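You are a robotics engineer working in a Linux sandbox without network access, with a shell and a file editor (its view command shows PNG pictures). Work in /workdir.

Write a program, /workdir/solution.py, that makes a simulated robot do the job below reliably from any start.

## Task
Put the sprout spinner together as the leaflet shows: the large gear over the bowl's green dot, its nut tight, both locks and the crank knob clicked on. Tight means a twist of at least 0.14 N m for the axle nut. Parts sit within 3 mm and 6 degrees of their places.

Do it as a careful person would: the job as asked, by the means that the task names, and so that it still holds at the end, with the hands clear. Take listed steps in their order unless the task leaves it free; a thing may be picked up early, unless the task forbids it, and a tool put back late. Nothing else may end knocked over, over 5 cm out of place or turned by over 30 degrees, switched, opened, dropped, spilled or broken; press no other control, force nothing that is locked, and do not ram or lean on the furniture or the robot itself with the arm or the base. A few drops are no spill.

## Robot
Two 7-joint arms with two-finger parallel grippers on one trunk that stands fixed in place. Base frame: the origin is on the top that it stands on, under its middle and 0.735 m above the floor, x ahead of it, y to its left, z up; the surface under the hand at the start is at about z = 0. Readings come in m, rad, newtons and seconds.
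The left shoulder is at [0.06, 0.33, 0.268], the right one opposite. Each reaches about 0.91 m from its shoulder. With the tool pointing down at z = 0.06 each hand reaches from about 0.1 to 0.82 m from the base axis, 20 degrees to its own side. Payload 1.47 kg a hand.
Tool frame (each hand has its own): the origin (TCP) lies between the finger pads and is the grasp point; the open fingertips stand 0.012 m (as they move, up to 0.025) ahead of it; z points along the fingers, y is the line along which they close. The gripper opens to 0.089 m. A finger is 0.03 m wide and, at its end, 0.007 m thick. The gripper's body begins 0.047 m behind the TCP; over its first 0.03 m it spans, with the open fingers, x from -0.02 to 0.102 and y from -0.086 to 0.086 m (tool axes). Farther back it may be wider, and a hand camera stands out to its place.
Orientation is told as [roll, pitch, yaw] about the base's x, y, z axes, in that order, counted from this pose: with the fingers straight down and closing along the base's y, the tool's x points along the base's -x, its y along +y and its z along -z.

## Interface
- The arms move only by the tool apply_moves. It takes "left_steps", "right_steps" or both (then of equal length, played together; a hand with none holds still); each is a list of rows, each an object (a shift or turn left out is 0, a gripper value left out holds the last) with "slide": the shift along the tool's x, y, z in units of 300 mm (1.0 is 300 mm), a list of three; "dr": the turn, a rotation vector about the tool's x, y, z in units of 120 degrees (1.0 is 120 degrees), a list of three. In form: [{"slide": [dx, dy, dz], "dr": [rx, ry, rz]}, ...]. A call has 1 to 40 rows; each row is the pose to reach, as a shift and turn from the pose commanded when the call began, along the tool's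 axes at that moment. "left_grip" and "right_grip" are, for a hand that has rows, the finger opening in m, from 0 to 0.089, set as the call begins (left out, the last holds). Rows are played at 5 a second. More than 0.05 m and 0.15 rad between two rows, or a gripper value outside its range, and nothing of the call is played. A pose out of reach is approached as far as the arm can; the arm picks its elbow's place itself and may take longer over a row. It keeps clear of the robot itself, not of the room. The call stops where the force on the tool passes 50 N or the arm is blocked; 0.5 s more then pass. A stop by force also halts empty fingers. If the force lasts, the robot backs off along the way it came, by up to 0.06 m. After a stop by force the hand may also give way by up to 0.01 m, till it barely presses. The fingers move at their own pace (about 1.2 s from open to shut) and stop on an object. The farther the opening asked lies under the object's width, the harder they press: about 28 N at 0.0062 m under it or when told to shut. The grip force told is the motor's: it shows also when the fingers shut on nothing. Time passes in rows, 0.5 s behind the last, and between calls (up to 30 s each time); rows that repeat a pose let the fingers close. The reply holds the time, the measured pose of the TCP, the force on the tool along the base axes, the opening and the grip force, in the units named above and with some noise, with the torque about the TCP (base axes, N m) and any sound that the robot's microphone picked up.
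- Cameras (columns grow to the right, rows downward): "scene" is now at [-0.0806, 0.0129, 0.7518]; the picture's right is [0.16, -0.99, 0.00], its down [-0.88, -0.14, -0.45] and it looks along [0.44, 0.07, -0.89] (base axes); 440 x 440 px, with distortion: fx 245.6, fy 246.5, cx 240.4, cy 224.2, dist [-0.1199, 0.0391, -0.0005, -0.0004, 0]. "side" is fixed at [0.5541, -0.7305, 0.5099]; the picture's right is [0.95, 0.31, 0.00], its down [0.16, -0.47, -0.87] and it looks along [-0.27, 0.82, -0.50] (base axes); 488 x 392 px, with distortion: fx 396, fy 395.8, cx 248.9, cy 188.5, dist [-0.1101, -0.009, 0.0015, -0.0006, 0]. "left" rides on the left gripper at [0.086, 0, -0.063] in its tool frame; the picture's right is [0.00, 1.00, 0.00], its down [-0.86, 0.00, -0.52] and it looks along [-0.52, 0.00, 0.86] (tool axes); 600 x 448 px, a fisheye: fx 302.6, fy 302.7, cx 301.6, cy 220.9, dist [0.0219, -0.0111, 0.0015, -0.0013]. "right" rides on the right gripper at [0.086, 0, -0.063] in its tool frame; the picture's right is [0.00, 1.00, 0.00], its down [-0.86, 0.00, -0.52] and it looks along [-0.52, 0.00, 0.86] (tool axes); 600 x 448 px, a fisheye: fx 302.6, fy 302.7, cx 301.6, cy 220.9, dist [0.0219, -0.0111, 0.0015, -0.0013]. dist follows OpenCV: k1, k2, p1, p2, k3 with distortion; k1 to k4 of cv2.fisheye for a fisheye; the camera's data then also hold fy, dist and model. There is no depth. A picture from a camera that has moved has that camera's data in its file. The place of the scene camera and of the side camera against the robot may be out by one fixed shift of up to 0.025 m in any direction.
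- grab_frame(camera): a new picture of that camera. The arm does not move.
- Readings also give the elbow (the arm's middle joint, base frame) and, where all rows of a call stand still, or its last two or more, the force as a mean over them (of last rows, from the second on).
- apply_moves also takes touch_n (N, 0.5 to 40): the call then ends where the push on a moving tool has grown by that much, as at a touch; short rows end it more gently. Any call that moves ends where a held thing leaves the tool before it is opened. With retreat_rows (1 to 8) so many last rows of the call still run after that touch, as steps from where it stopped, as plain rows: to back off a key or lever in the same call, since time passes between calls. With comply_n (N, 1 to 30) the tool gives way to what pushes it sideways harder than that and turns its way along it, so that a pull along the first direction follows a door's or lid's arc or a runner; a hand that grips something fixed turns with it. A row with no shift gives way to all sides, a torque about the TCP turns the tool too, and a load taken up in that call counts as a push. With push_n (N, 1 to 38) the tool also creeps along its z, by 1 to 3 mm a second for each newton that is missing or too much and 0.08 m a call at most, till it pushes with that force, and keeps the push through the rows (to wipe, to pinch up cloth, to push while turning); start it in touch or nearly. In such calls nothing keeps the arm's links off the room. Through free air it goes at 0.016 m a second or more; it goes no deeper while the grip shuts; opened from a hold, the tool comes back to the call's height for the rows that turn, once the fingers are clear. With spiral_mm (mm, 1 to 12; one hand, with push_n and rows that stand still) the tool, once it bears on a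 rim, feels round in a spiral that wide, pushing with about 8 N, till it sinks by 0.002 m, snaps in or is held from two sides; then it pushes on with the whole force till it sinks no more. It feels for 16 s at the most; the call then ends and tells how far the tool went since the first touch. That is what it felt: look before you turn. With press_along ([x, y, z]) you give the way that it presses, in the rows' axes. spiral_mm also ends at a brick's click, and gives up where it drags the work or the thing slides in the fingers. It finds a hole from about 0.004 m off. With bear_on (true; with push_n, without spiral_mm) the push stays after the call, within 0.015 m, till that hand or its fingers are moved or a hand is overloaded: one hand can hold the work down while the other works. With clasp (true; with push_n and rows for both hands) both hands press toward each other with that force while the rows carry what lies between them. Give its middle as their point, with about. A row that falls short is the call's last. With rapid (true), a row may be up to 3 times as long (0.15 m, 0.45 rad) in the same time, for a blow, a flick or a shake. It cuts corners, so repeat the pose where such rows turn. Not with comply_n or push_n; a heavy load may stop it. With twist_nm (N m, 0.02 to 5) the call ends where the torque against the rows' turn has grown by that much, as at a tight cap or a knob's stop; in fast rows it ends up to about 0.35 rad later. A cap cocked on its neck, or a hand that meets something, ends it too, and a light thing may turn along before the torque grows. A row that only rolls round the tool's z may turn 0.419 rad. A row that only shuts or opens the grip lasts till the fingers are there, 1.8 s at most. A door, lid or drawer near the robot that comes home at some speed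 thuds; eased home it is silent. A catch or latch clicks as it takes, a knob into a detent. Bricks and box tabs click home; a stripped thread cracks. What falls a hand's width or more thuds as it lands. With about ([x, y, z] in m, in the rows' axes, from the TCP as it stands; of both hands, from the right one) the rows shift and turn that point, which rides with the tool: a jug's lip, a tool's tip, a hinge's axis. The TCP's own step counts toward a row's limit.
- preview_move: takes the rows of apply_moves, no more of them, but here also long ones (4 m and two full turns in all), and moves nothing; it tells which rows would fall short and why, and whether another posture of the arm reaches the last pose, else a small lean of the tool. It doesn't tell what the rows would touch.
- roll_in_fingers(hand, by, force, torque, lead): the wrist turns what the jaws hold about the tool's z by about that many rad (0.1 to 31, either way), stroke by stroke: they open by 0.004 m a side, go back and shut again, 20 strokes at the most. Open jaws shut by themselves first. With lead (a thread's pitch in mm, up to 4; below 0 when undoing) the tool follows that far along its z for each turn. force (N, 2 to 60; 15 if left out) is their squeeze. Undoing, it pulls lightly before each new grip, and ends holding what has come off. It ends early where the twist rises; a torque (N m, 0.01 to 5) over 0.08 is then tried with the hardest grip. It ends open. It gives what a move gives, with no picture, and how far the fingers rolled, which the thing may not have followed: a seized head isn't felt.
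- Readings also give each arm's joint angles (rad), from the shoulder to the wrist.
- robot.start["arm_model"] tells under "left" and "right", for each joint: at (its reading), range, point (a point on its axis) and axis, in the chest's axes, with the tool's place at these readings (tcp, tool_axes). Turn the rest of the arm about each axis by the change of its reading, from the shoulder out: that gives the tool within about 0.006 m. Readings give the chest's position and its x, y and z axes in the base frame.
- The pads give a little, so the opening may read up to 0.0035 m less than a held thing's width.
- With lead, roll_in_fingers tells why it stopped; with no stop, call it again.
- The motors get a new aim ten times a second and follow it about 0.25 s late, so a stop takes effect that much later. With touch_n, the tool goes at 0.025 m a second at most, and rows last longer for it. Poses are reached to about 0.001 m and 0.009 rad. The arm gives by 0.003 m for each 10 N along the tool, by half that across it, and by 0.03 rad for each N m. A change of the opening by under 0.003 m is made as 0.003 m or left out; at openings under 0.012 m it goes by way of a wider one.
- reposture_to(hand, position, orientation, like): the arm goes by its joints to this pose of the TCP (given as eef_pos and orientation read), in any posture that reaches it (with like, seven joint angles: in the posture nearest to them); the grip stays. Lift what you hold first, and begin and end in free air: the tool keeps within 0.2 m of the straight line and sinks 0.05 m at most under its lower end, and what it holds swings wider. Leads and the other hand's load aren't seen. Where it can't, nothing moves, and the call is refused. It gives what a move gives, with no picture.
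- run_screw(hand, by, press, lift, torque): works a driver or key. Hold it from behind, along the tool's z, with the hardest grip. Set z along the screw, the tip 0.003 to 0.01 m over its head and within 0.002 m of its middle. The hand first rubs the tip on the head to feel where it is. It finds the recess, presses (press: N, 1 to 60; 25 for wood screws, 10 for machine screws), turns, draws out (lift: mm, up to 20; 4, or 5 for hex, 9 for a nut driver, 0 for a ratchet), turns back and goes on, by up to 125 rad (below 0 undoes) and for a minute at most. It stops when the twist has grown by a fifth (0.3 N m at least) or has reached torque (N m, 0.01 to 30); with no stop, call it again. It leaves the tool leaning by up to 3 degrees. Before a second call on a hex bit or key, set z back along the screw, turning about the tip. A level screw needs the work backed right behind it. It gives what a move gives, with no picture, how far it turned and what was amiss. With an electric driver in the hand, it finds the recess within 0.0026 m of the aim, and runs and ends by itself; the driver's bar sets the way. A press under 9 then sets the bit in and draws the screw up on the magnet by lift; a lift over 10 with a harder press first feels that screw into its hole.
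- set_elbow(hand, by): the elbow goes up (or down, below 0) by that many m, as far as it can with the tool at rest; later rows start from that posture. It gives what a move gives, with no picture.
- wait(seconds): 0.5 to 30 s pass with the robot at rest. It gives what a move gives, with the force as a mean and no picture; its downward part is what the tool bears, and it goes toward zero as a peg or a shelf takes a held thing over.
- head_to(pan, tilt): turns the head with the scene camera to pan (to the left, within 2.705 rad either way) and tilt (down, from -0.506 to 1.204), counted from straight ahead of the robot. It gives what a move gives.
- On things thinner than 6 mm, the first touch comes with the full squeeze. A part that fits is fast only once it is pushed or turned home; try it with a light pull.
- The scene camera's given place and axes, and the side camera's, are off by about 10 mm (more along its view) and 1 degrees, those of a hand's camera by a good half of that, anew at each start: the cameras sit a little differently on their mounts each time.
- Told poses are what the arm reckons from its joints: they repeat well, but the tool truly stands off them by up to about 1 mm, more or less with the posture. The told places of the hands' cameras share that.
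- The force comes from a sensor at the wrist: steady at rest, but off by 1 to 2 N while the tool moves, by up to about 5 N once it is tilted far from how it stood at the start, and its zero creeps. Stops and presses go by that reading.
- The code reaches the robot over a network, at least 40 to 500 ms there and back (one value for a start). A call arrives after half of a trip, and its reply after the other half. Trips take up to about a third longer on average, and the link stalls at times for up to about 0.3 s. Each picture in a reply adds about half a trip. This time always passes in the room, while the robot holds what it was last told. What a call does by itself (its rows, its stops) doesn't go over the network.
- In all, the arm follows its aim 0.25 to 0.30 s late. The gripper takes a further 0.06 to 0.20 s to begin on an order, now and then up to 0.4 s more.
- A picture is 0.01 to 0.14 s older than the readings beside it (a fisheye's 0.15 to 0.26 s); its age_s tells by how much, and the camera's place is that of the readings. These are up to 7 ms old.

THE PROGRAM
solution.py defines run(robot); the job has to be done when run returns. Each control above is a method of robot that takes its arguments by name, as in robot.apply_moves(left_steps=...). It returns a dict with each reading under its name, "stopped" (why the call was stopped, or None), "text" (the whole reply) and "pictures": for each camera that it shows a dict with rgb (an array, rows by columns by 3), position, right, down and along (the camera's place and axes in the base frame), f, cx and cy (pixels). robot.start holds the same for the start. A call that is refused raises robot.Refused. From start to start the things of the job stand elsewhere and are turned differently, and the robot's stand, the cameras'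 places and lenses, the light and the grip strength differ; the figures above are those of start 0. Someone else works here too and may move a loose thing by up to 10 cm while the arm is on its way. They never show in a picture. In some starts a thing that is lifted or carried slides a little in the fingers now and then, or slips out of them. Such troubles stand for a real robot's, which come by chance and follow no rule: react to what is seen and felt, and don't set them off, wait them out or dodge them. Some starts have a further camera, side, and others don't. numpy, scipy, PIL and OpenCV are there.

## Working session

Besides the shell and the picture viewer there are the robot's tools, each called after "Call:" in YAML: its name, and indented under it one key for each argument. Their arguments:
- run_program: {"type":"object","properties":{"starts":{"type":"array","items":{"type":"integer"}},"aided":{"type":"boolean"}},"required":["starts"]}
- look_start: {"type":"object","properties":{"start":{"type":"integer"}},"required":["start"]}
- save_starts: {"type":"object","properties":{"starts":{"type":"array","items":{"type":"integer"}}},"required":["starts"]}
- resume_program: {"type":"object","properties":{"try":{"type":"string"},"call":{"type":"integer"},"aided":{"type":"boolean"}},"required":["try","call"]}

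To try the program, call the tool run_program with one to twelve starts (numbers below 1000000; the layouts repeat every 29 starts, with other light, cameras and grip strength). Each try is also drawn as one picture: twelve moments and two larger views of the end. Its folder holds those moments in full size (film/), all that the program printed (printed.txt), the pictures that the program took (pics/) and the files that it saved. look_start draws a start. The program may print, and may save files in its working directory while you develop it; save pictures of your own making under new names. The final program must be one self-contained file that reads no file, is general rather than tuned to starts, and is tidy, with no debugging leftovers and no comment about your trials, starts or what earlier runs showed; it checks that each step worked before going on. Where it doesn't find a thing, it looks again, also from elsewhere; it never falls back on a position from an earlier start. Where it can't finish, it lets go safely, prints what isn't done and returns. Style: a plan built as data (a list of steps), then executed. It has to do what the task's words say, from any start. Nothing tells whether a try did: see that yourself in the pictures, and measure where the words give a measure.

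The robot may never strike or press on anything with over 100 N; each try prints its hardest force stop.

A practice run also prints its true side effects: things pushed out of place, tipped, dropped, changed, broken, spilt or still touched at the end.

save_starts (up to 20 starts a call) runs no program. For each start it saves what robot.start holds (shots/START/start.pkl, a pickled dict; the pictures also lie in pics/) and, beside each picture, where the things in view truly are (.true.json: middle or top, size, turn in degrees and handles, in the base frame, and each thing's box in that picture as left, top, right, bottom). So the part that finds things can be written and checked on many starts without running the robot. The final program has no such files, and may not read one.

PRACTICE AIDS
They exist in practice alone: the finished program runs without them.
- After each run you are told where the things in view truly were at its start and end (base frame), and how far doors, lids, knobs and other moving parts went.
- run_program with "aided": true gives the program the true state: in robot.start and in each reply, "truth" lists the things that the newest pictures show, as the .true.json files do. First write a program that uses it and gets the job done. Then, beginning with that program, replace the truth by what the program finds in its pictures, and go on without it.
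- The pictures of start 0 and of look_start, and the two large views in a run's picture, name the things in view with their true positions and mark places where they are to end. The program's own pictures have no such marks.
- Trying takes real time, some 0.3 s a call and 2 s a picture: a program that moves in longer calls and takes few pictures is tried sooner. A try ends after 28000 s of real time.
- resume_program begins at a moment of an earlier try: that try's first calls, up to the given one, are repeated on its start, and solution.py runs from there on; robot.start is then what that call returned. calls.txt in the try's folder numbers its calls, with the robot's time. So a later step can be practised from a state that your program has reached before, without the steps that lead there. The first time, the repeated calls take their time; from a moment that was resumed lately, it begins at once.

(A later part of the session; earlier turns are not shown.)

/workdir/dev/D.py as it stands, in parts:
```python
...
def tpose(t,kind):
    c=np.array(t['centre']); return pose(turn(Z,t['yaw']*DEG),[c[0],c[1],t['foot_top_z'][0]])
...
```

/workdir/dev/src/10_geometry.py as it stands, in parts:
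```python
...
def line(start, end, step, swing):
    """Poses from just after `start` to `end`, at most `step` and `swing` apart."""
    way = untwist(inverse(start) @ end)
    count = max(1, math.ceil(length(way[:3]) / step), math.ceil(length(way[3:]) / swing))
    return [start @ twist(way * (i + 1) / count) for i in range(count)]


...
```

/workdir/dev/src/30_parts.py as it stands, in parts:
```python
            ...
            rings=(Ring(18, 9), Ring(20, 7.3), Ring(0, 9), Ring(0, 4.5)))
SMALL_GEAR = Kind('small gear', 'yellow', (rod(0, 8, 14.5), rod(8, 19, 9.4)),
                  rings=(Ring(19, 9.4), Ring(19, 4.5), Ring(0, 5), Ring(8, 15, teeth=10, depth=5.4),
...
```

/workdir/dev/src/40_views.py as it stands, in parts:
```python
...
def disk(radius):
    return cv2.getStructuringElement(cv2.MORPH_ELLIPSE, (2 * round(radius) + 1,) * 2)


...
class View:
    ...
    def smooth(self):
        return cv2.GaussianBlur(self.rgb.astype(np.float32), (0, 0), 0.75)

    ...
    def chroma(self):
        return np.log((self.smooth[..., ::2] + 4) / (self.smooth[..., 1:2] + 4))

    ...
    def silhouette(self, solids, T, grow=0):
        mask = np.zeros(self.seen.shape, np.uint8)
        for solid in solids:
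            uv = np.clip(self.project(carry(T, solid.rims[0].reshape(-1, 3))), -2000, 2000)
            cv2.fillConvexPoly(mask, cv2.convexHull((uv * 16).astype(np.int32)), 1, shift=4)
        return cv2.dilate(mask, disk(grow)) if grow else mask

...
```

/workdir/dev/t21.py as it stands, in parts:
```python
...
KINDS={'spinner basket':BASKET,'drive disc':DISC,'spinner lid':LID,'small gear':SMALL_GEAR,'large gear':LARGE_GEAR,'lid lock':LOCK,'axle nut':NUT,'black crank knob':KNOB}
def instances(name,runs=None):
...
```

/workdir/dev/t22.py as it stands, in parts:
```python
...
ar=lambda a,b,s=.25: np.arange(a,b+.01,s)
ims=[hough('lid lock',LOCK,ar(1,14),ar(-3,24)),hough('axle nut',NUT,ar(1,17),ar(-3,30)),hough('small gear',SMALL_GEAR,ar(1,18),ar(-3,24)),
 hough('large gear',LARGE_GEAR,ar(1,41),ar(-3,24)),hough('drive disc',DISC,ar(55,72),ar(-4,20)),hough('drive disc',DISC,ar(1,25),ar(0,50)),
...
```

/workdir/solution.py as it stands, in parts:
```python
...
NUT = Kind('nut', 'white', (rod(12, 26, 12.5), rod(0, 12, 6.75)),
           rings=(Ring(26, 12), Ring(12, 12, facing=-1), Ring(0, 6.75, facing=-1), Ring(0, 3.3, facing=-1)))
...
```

View /workdir/view/m.png

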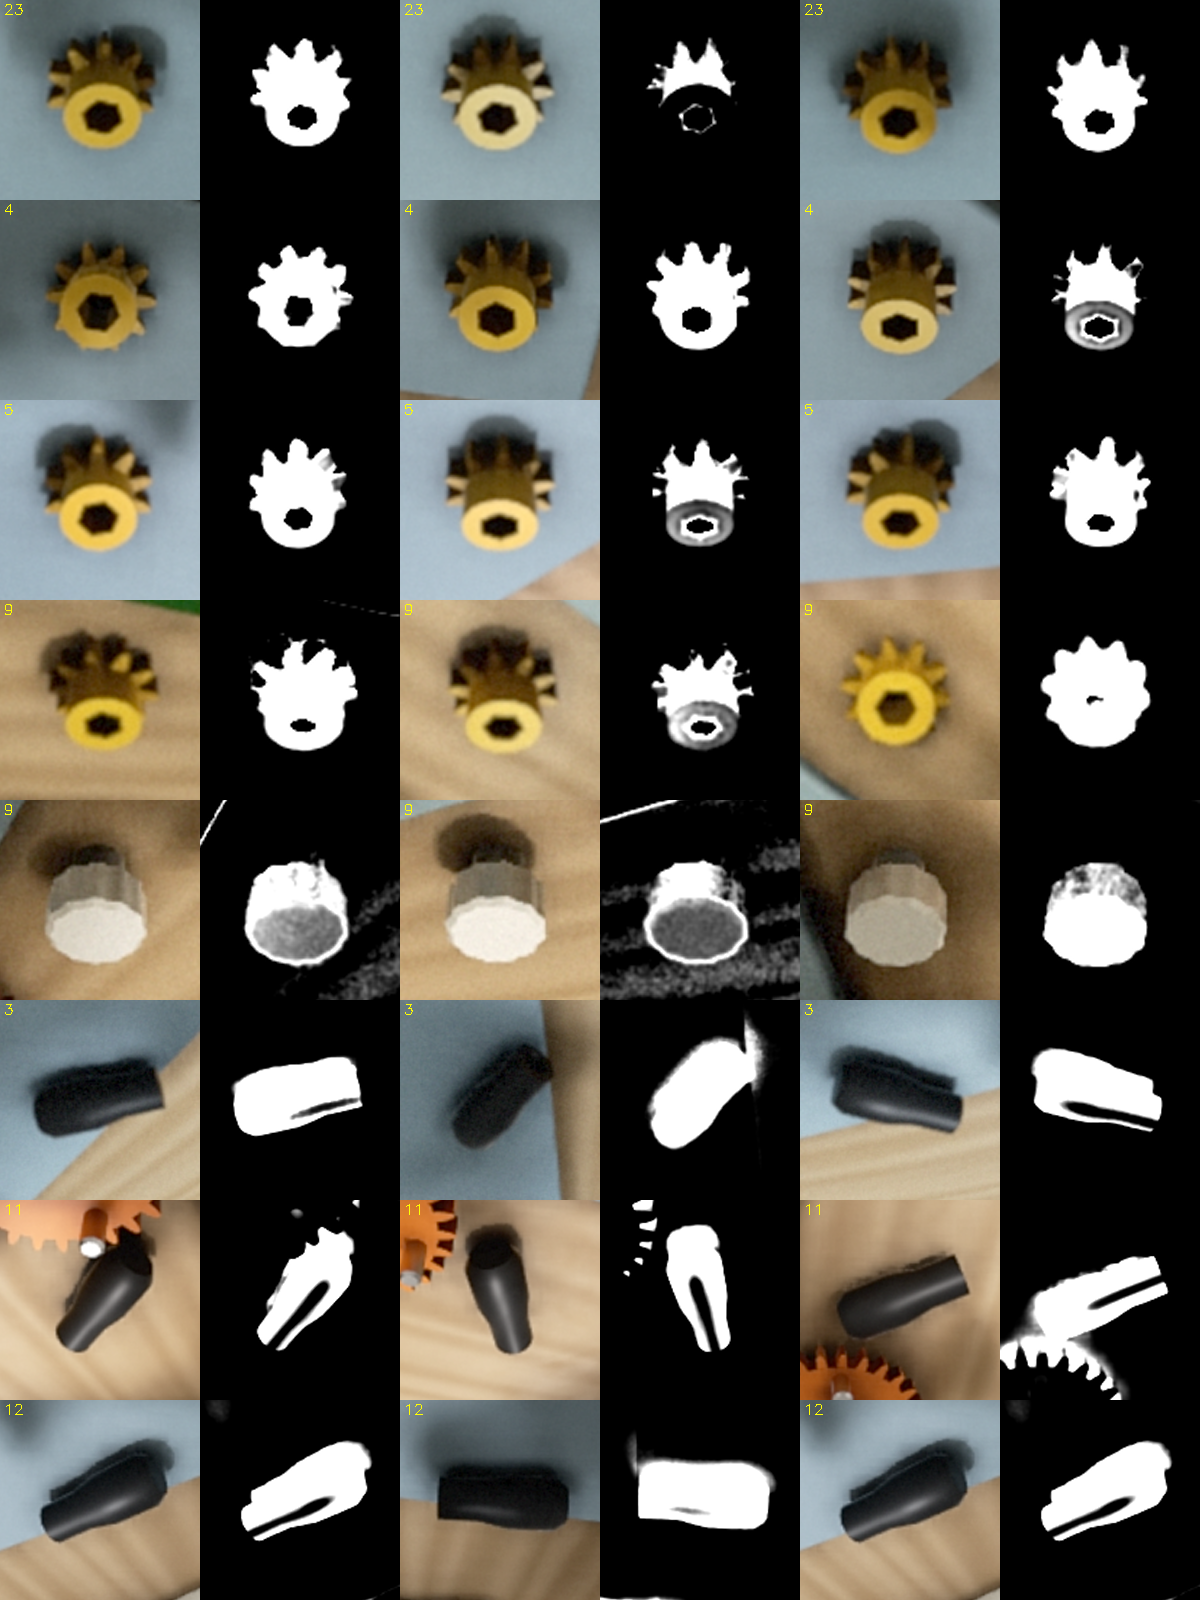

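```bash
cd /workdir/dev; python3 t25.py 2 'spinner basket' 'drive disc' 'spinner lid' 'large gear' | cut -c1-170
```

```text
spinner basket good 43 bad 0 rms [0.619 0.725 0.553] merit [0.325 0.382 0.484] cov [0.828 0.868 0.903] t 0.17
1 BAD d[-0.5, 1.2, -14.4] tilt 0/0 yaw 0.0  0 q0.73 m0.73 c0.99 | 178 q0.73 m0.44 c0.99
1 BAD d[-0.7, 0.7, -14.0] tilt 0/0 yaw 0.0  0 q0.66 m0.66 c0.98 | 178 q0.60 m0.36 c0.99
1 BAD d[0.1, 0.7, -13.0] tilt 0/0 yaw 0.0  0 q0.66 m0.66 c0.98 | 178 q0.74 m0.45 c0.99
2 BAD d[-0.2, -0.2, -13.0] tilt 0/0 yaw 0.0  0 q0.60 m0.60 c0.93 | 179 q0.74 m0.44 c0.94
2 BAD d[-0.5, 0.6, -14.3] tilt 0/0 yaw 0.0  0 q0.74 m0.74 c0.95 | 179 q0.78 m0.47 c0.95
2 BAD d[-0.4, 0.6, -14.4] tilt 0/0 yaw 0.0  0 q0.68 m0.68 c0.95 | 179 q0.74 m0.45 c0.95
3 BAD d[0.6, -2.0, -13.1] tilt 10/9 yaw 0.0  10 q0.72 m0.72 c0.99 | 170 q0.77 m0.46 c0.99
3 BAD d[0.7, -2.1, -14.4] tilt 9/9 yaw 0.0  9 q0.75 m0.75 c1.00 | 171 q0.77 m0.46 c1.00
3 BAD d[1.2, -1.8, -13.7] tilt 9/9 yaw 0.0  9 q0.69 m0.69 c1.00 | 170 q0.75 m0.45 c0.99
6 BAD d[0.6, -0.0, -13.0] tilt 0/0 yaw 0.0  0 q0.64 m0.64 c0.96 | 178 q0.72 m0.43 c0.97
6 BAD d[0.7, 0.1, -13.0] tilt 0/0 yaw 0.0  0 q0.65 m0.65 c0.95 | 178 q0.73 m0.44 c0.95
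6 BAD d[1.0, 0.0, -13.0] tilt 0/0 yaw 0.0  0 q0.54 m0.54 c0.95 | 178 q0.71 m0.42 c0.96
0 BAD d[0.6, -0.3, -13.0] tilt 0/0 yaw 0.0  0 q0.62 m0.62 c0.98 | 177 q0.66 m0.40 c0.99
0 BAD d[0.6, -0.3, -13.0] tilt 0/0 yaw 0.0  0 q0.60 m0.60 c0.98 | 179 q0.73 m0.44 c0.99
0 BAD d[0.1, -1.1, -13.0] tilt 0/0 yaw 0.0  0 q0.59 m0.59 c0.97 | 179 q0.76 m0.46 c0.99
11 BAD d[-1.6, 0.2, -13.5] tilt 8/9 yaw 0.0  8 q0.75 m0.75 c0.99 | 173 q0.82 m0.49 c0.99
11 BAD d[-1.3, 0.2, -13.8] tilt 9/9 yaw 0.0  9 q0.70 m0.70 c0.99 | 172 q0.76 m0.46 c0.99
11 BAD d[-2.7, 0.9, -13.9] tilt 8/9 yaw 0.0  8 q0.76 m0.76 c0.99 | 172 q0.86 m0.52 c0.99
12 BAD d[1.0, 1.7, -13.0] tilt 0/0 yaw 0.0  0 q0.54 m0.54 c0.98 | 177 q0.56 m0.34 c0.99
12 BAD d[1.0, 1.7, -13.0] tilt 0/0 yaw 0.0  0 q0.63 m0.63 c0.99 | 178 q0.67 m0.40 c0.99
12 BAD d[-0.3, 1.9, -13.0] tilt 0/0 yaw 0.0  0 q0.57 m0.57 c0.98 | 178 q0.72 m0.43 c0.99
16 BAD d[-0.2, 1.0, -14.3] tilt 0/0 yaw 0.0  0 q0.67 m0.67 c0.99 | 178 q0.75 m0.45 c0.99
16 BAD d[0.1, 0.9, -14.2] tilt 0/0 yaw 0.0  0 q0.68 m0.68 c0.99 | 179 q0.69 m0.42 c0.99
16 BAD d[0.7, 1.5, -13.0] tilt 0/0 yaw 0.0  0 q0.55 m0.55 c0.98 | 178 q0.77 m0.46 c0.99
17 BAD d[-0.6, -1.9, -14.0] tilt 7/7 yaw 0.0  7 q0.56 m0.56 c0.92 | 172 q0.65 m0.39 c0.93
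17 BAD d[-0.2, -2.1, -13.7] tilt 7/7 yaw 0.0  7 q0.62 m0.62 c0.86 | 172 q0.59 m0.35 c0.87
17 BAD d[-0.3, -2.5, -14.0] tilt 6/7 yaw 0.0  6 q0.59 m0.59 c0.86 | 174 q0.67 m0.40 c0.86
22 BAD d[-0.4, 0.7, -13.0] tilt 0/0 yaw 0.0  0 q0.65 m0.65 c0.98 | 178 q0.71 m0.43 c0.99
22 BAD d[-0.3, 0.8, -13.0] tilt 0/0 yaw 0.0  0 q0.57 m0.57 c0.98 | 178 q0.51 m0.31 c0.99
22 BAD d[-0.2, 0.7, -13.0] tilt 0/0 yaw 0.0  0 q0.63 m0.63 c0.98 | 178 q0.74 m0.44 c0.99
23 BAD d[0.5, 0.8, -13.0] tilt 0/0 yaw 0.0  0 q0.62 m0.62 c0.94 | 178 q0.74 m0.44 c0.96
23 BAD d[0.4, 0.9, -13.0] tilt 0/0 yaw 0.0  0 q0.62 m0.62 c0.91 | 178 q0.64 m0.38 c0.92
23 BAD d[0.6, 0.9, -13.0] tilt 0/0 yaw 0.0  0 q0.60 m0.60 c0.91 | 178 q0.73 m0.44 c0.93
4 BAD d[-0.3, -0.9, -13.1] tilt 7/7 yaw 0.0  7 q0.65 m0.65 c0.98 | 175 q0.71 m0.43 c0.98
4 BAD d[0.0, -1.0, -13.1] tilt 6/7 yaw 0.0  6 q0.72 m0.72 c0.98 | 176 q0.73 m0.44 c0.98
4 BAD d[-0.3, -2.2, -13.8] tilt 7/7 yaw 0.0  7 q0.65 m0.65 c0.97 | 174 q0.73 m0.44 c0.97
5 BAD d[-1.1, 0.6, -13.8] tilt 2/0 yaw 0.0  2 q0.56 m0.52 c0.98 | 177 q0.61 m0.37 c0.98
5 BAD d[-1.3, 1.5, -13.0] tilt 0/0 yaw 0.0  0 q0.67 m0.67 c0.98 | 178 q0.72 m0.43 c0.99
5 BAD d[-0.6, 0.6, -13.0] tilt 0/0 yaw 0.0  0 q0.57 m0.57 c0.96 | 178 q0.66 m0.39 c0.97
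7 BAD d[0.6, 0.2, -13.0] tilt 0/0 yaw 0.0  0 q0.60 m0.60 c0.97 | 178 q0.74 m0.45 c0.99
7 BAD d[0.4, 0.6, -14.0] tilt 0/0 yaw 0.0  0 q0.66 m0.66 c0.97 | 179 q0.62 m0.37 c0.97
7 BAD d[0.3, 0.5, -14.3] tilt 0/0 yaw 0.0  0 q0.75 m0.75 c0.98 | 178 q0.79 m0.48 c0.98
9 BAD d[0.2, -1.2, -13.0] tilt 0/0 yaw 0.0  0 q0.54 m0.53 c0.77 | 178 q0.64 m0.38 c0.78
9 BAD d[0.0, -0.8, -13.0] tilt 0/0 yaw 0.0  0 q0.54 m0.51 c0.73 | 178 q0.64 m0.36 c0.74
9 BAD d[-0.2, -0.7, -13.0] tilt 0/0 yaw 0.0  0 q0.50 m0.49 c0.77 | 179 q0.68 m0.40 c0.79
numpy/_core/fromnumeric.py:3860: RuntimeWarning: Mean of empty slice.
  return _methods._mean(a, axis=axis, dtype=dtype,
numpy/_core/_methods.py:144: RuntimeWarning: invalid value encountered in scalar divide
  ret = ret.dtype.type(ret / rcount)
Traceback (most recent call last):
  File "/workdir/dev/t25.py", line 27, in <module>
    print(name,'good',len(E),'bad',nb,'rms',np.sqrt(np.mean(np.square(E),0))*1000,'merit',np.percentile(M,[0,10,50]),'cov',np.percentile(C,[0,10,50]),'t',np.mean(tt).round(2))
                                                                                          ~~~~~~~~~~~~~^^^^^^^^^^^^^
IndexError: index -1 is out of bounds for axis 0 with size 0
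```

```bash
cd /workdir/dev; cat > t29.py <<'E'
from t25 import *
import matplotlib
E
python3 t29.py 2>&1 | tail -1; cat > t29.py <<'E'
from t25 import *
S_=500; im=np.zeros((2*S_,2*S_,3),np.float32)
def put(ab,col,w=1):
    H=np.histogram2d(-ab[:,1],ab[:,0],[np.linspace(-.8,2.2,2*S_//4+1),np.linspace(-1,2,2*S_//4+1)])[0]; H=np.kron(H,np.ones((4,4)))
    im[:]+=np.log1p(H/H.sum()*8000)[...,None]*np.array(col)*w
P={}
for name,col in (('small gear',(0,1,1)),('axle nut',(1,1,1)),('large gear',(0,.3,1))):
    k=KINDS[name]; A=[]; N=[]
    for r,t,vs in instances(name):
        if t['tilt']>1: continue
        T=tpose(t,k)
        for v in vs:
            top=[s for s in k.solids][1 if k is not NUT else 0]
            m=cv2.erode(v.silhouette([top],T),disk(3))>0; A.append(v.chroma[m&(v.smooth.max(-1)>50)]-v.camera.cast)
            m=(v.silhouette(k.solids,T,25)>0)&(v.silhouette(k.solids,T,4)==0); N.append(v.chroma[m&(v.smooth.max(-1)>30)]-v.camera.cast)
    put(np.concatenate(A),col); put(np.concatenate(N),(1,0,0),.5)
out=np.uint8(np.clip(im*70,0,255))
for a in np.arange(-1,2.01,.25):
    x=int((a+1)/3*2*S_); cv2.line(out,(x,0),(x,2*S_),(60,60,60)); cv2.putText(out,f'{a:.2f}',(x+2,12),0,.4,(0,255,0))
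for b in np.arange(-2,.76,.25):
    y=int((-b+.8)/3*2*S_); cv2.line(out,(0,y),(2*S_,y),(60,60,60)); cv2.putText(out,f'{b:.2f}',(2,y-2),0,.4,(0,255,0))
cv2.imwrite('/workdir/view/m.png',out)
E
python3 t29.py
```

```text
ModuleNotFoundError: No module named 'matplotlib'
```

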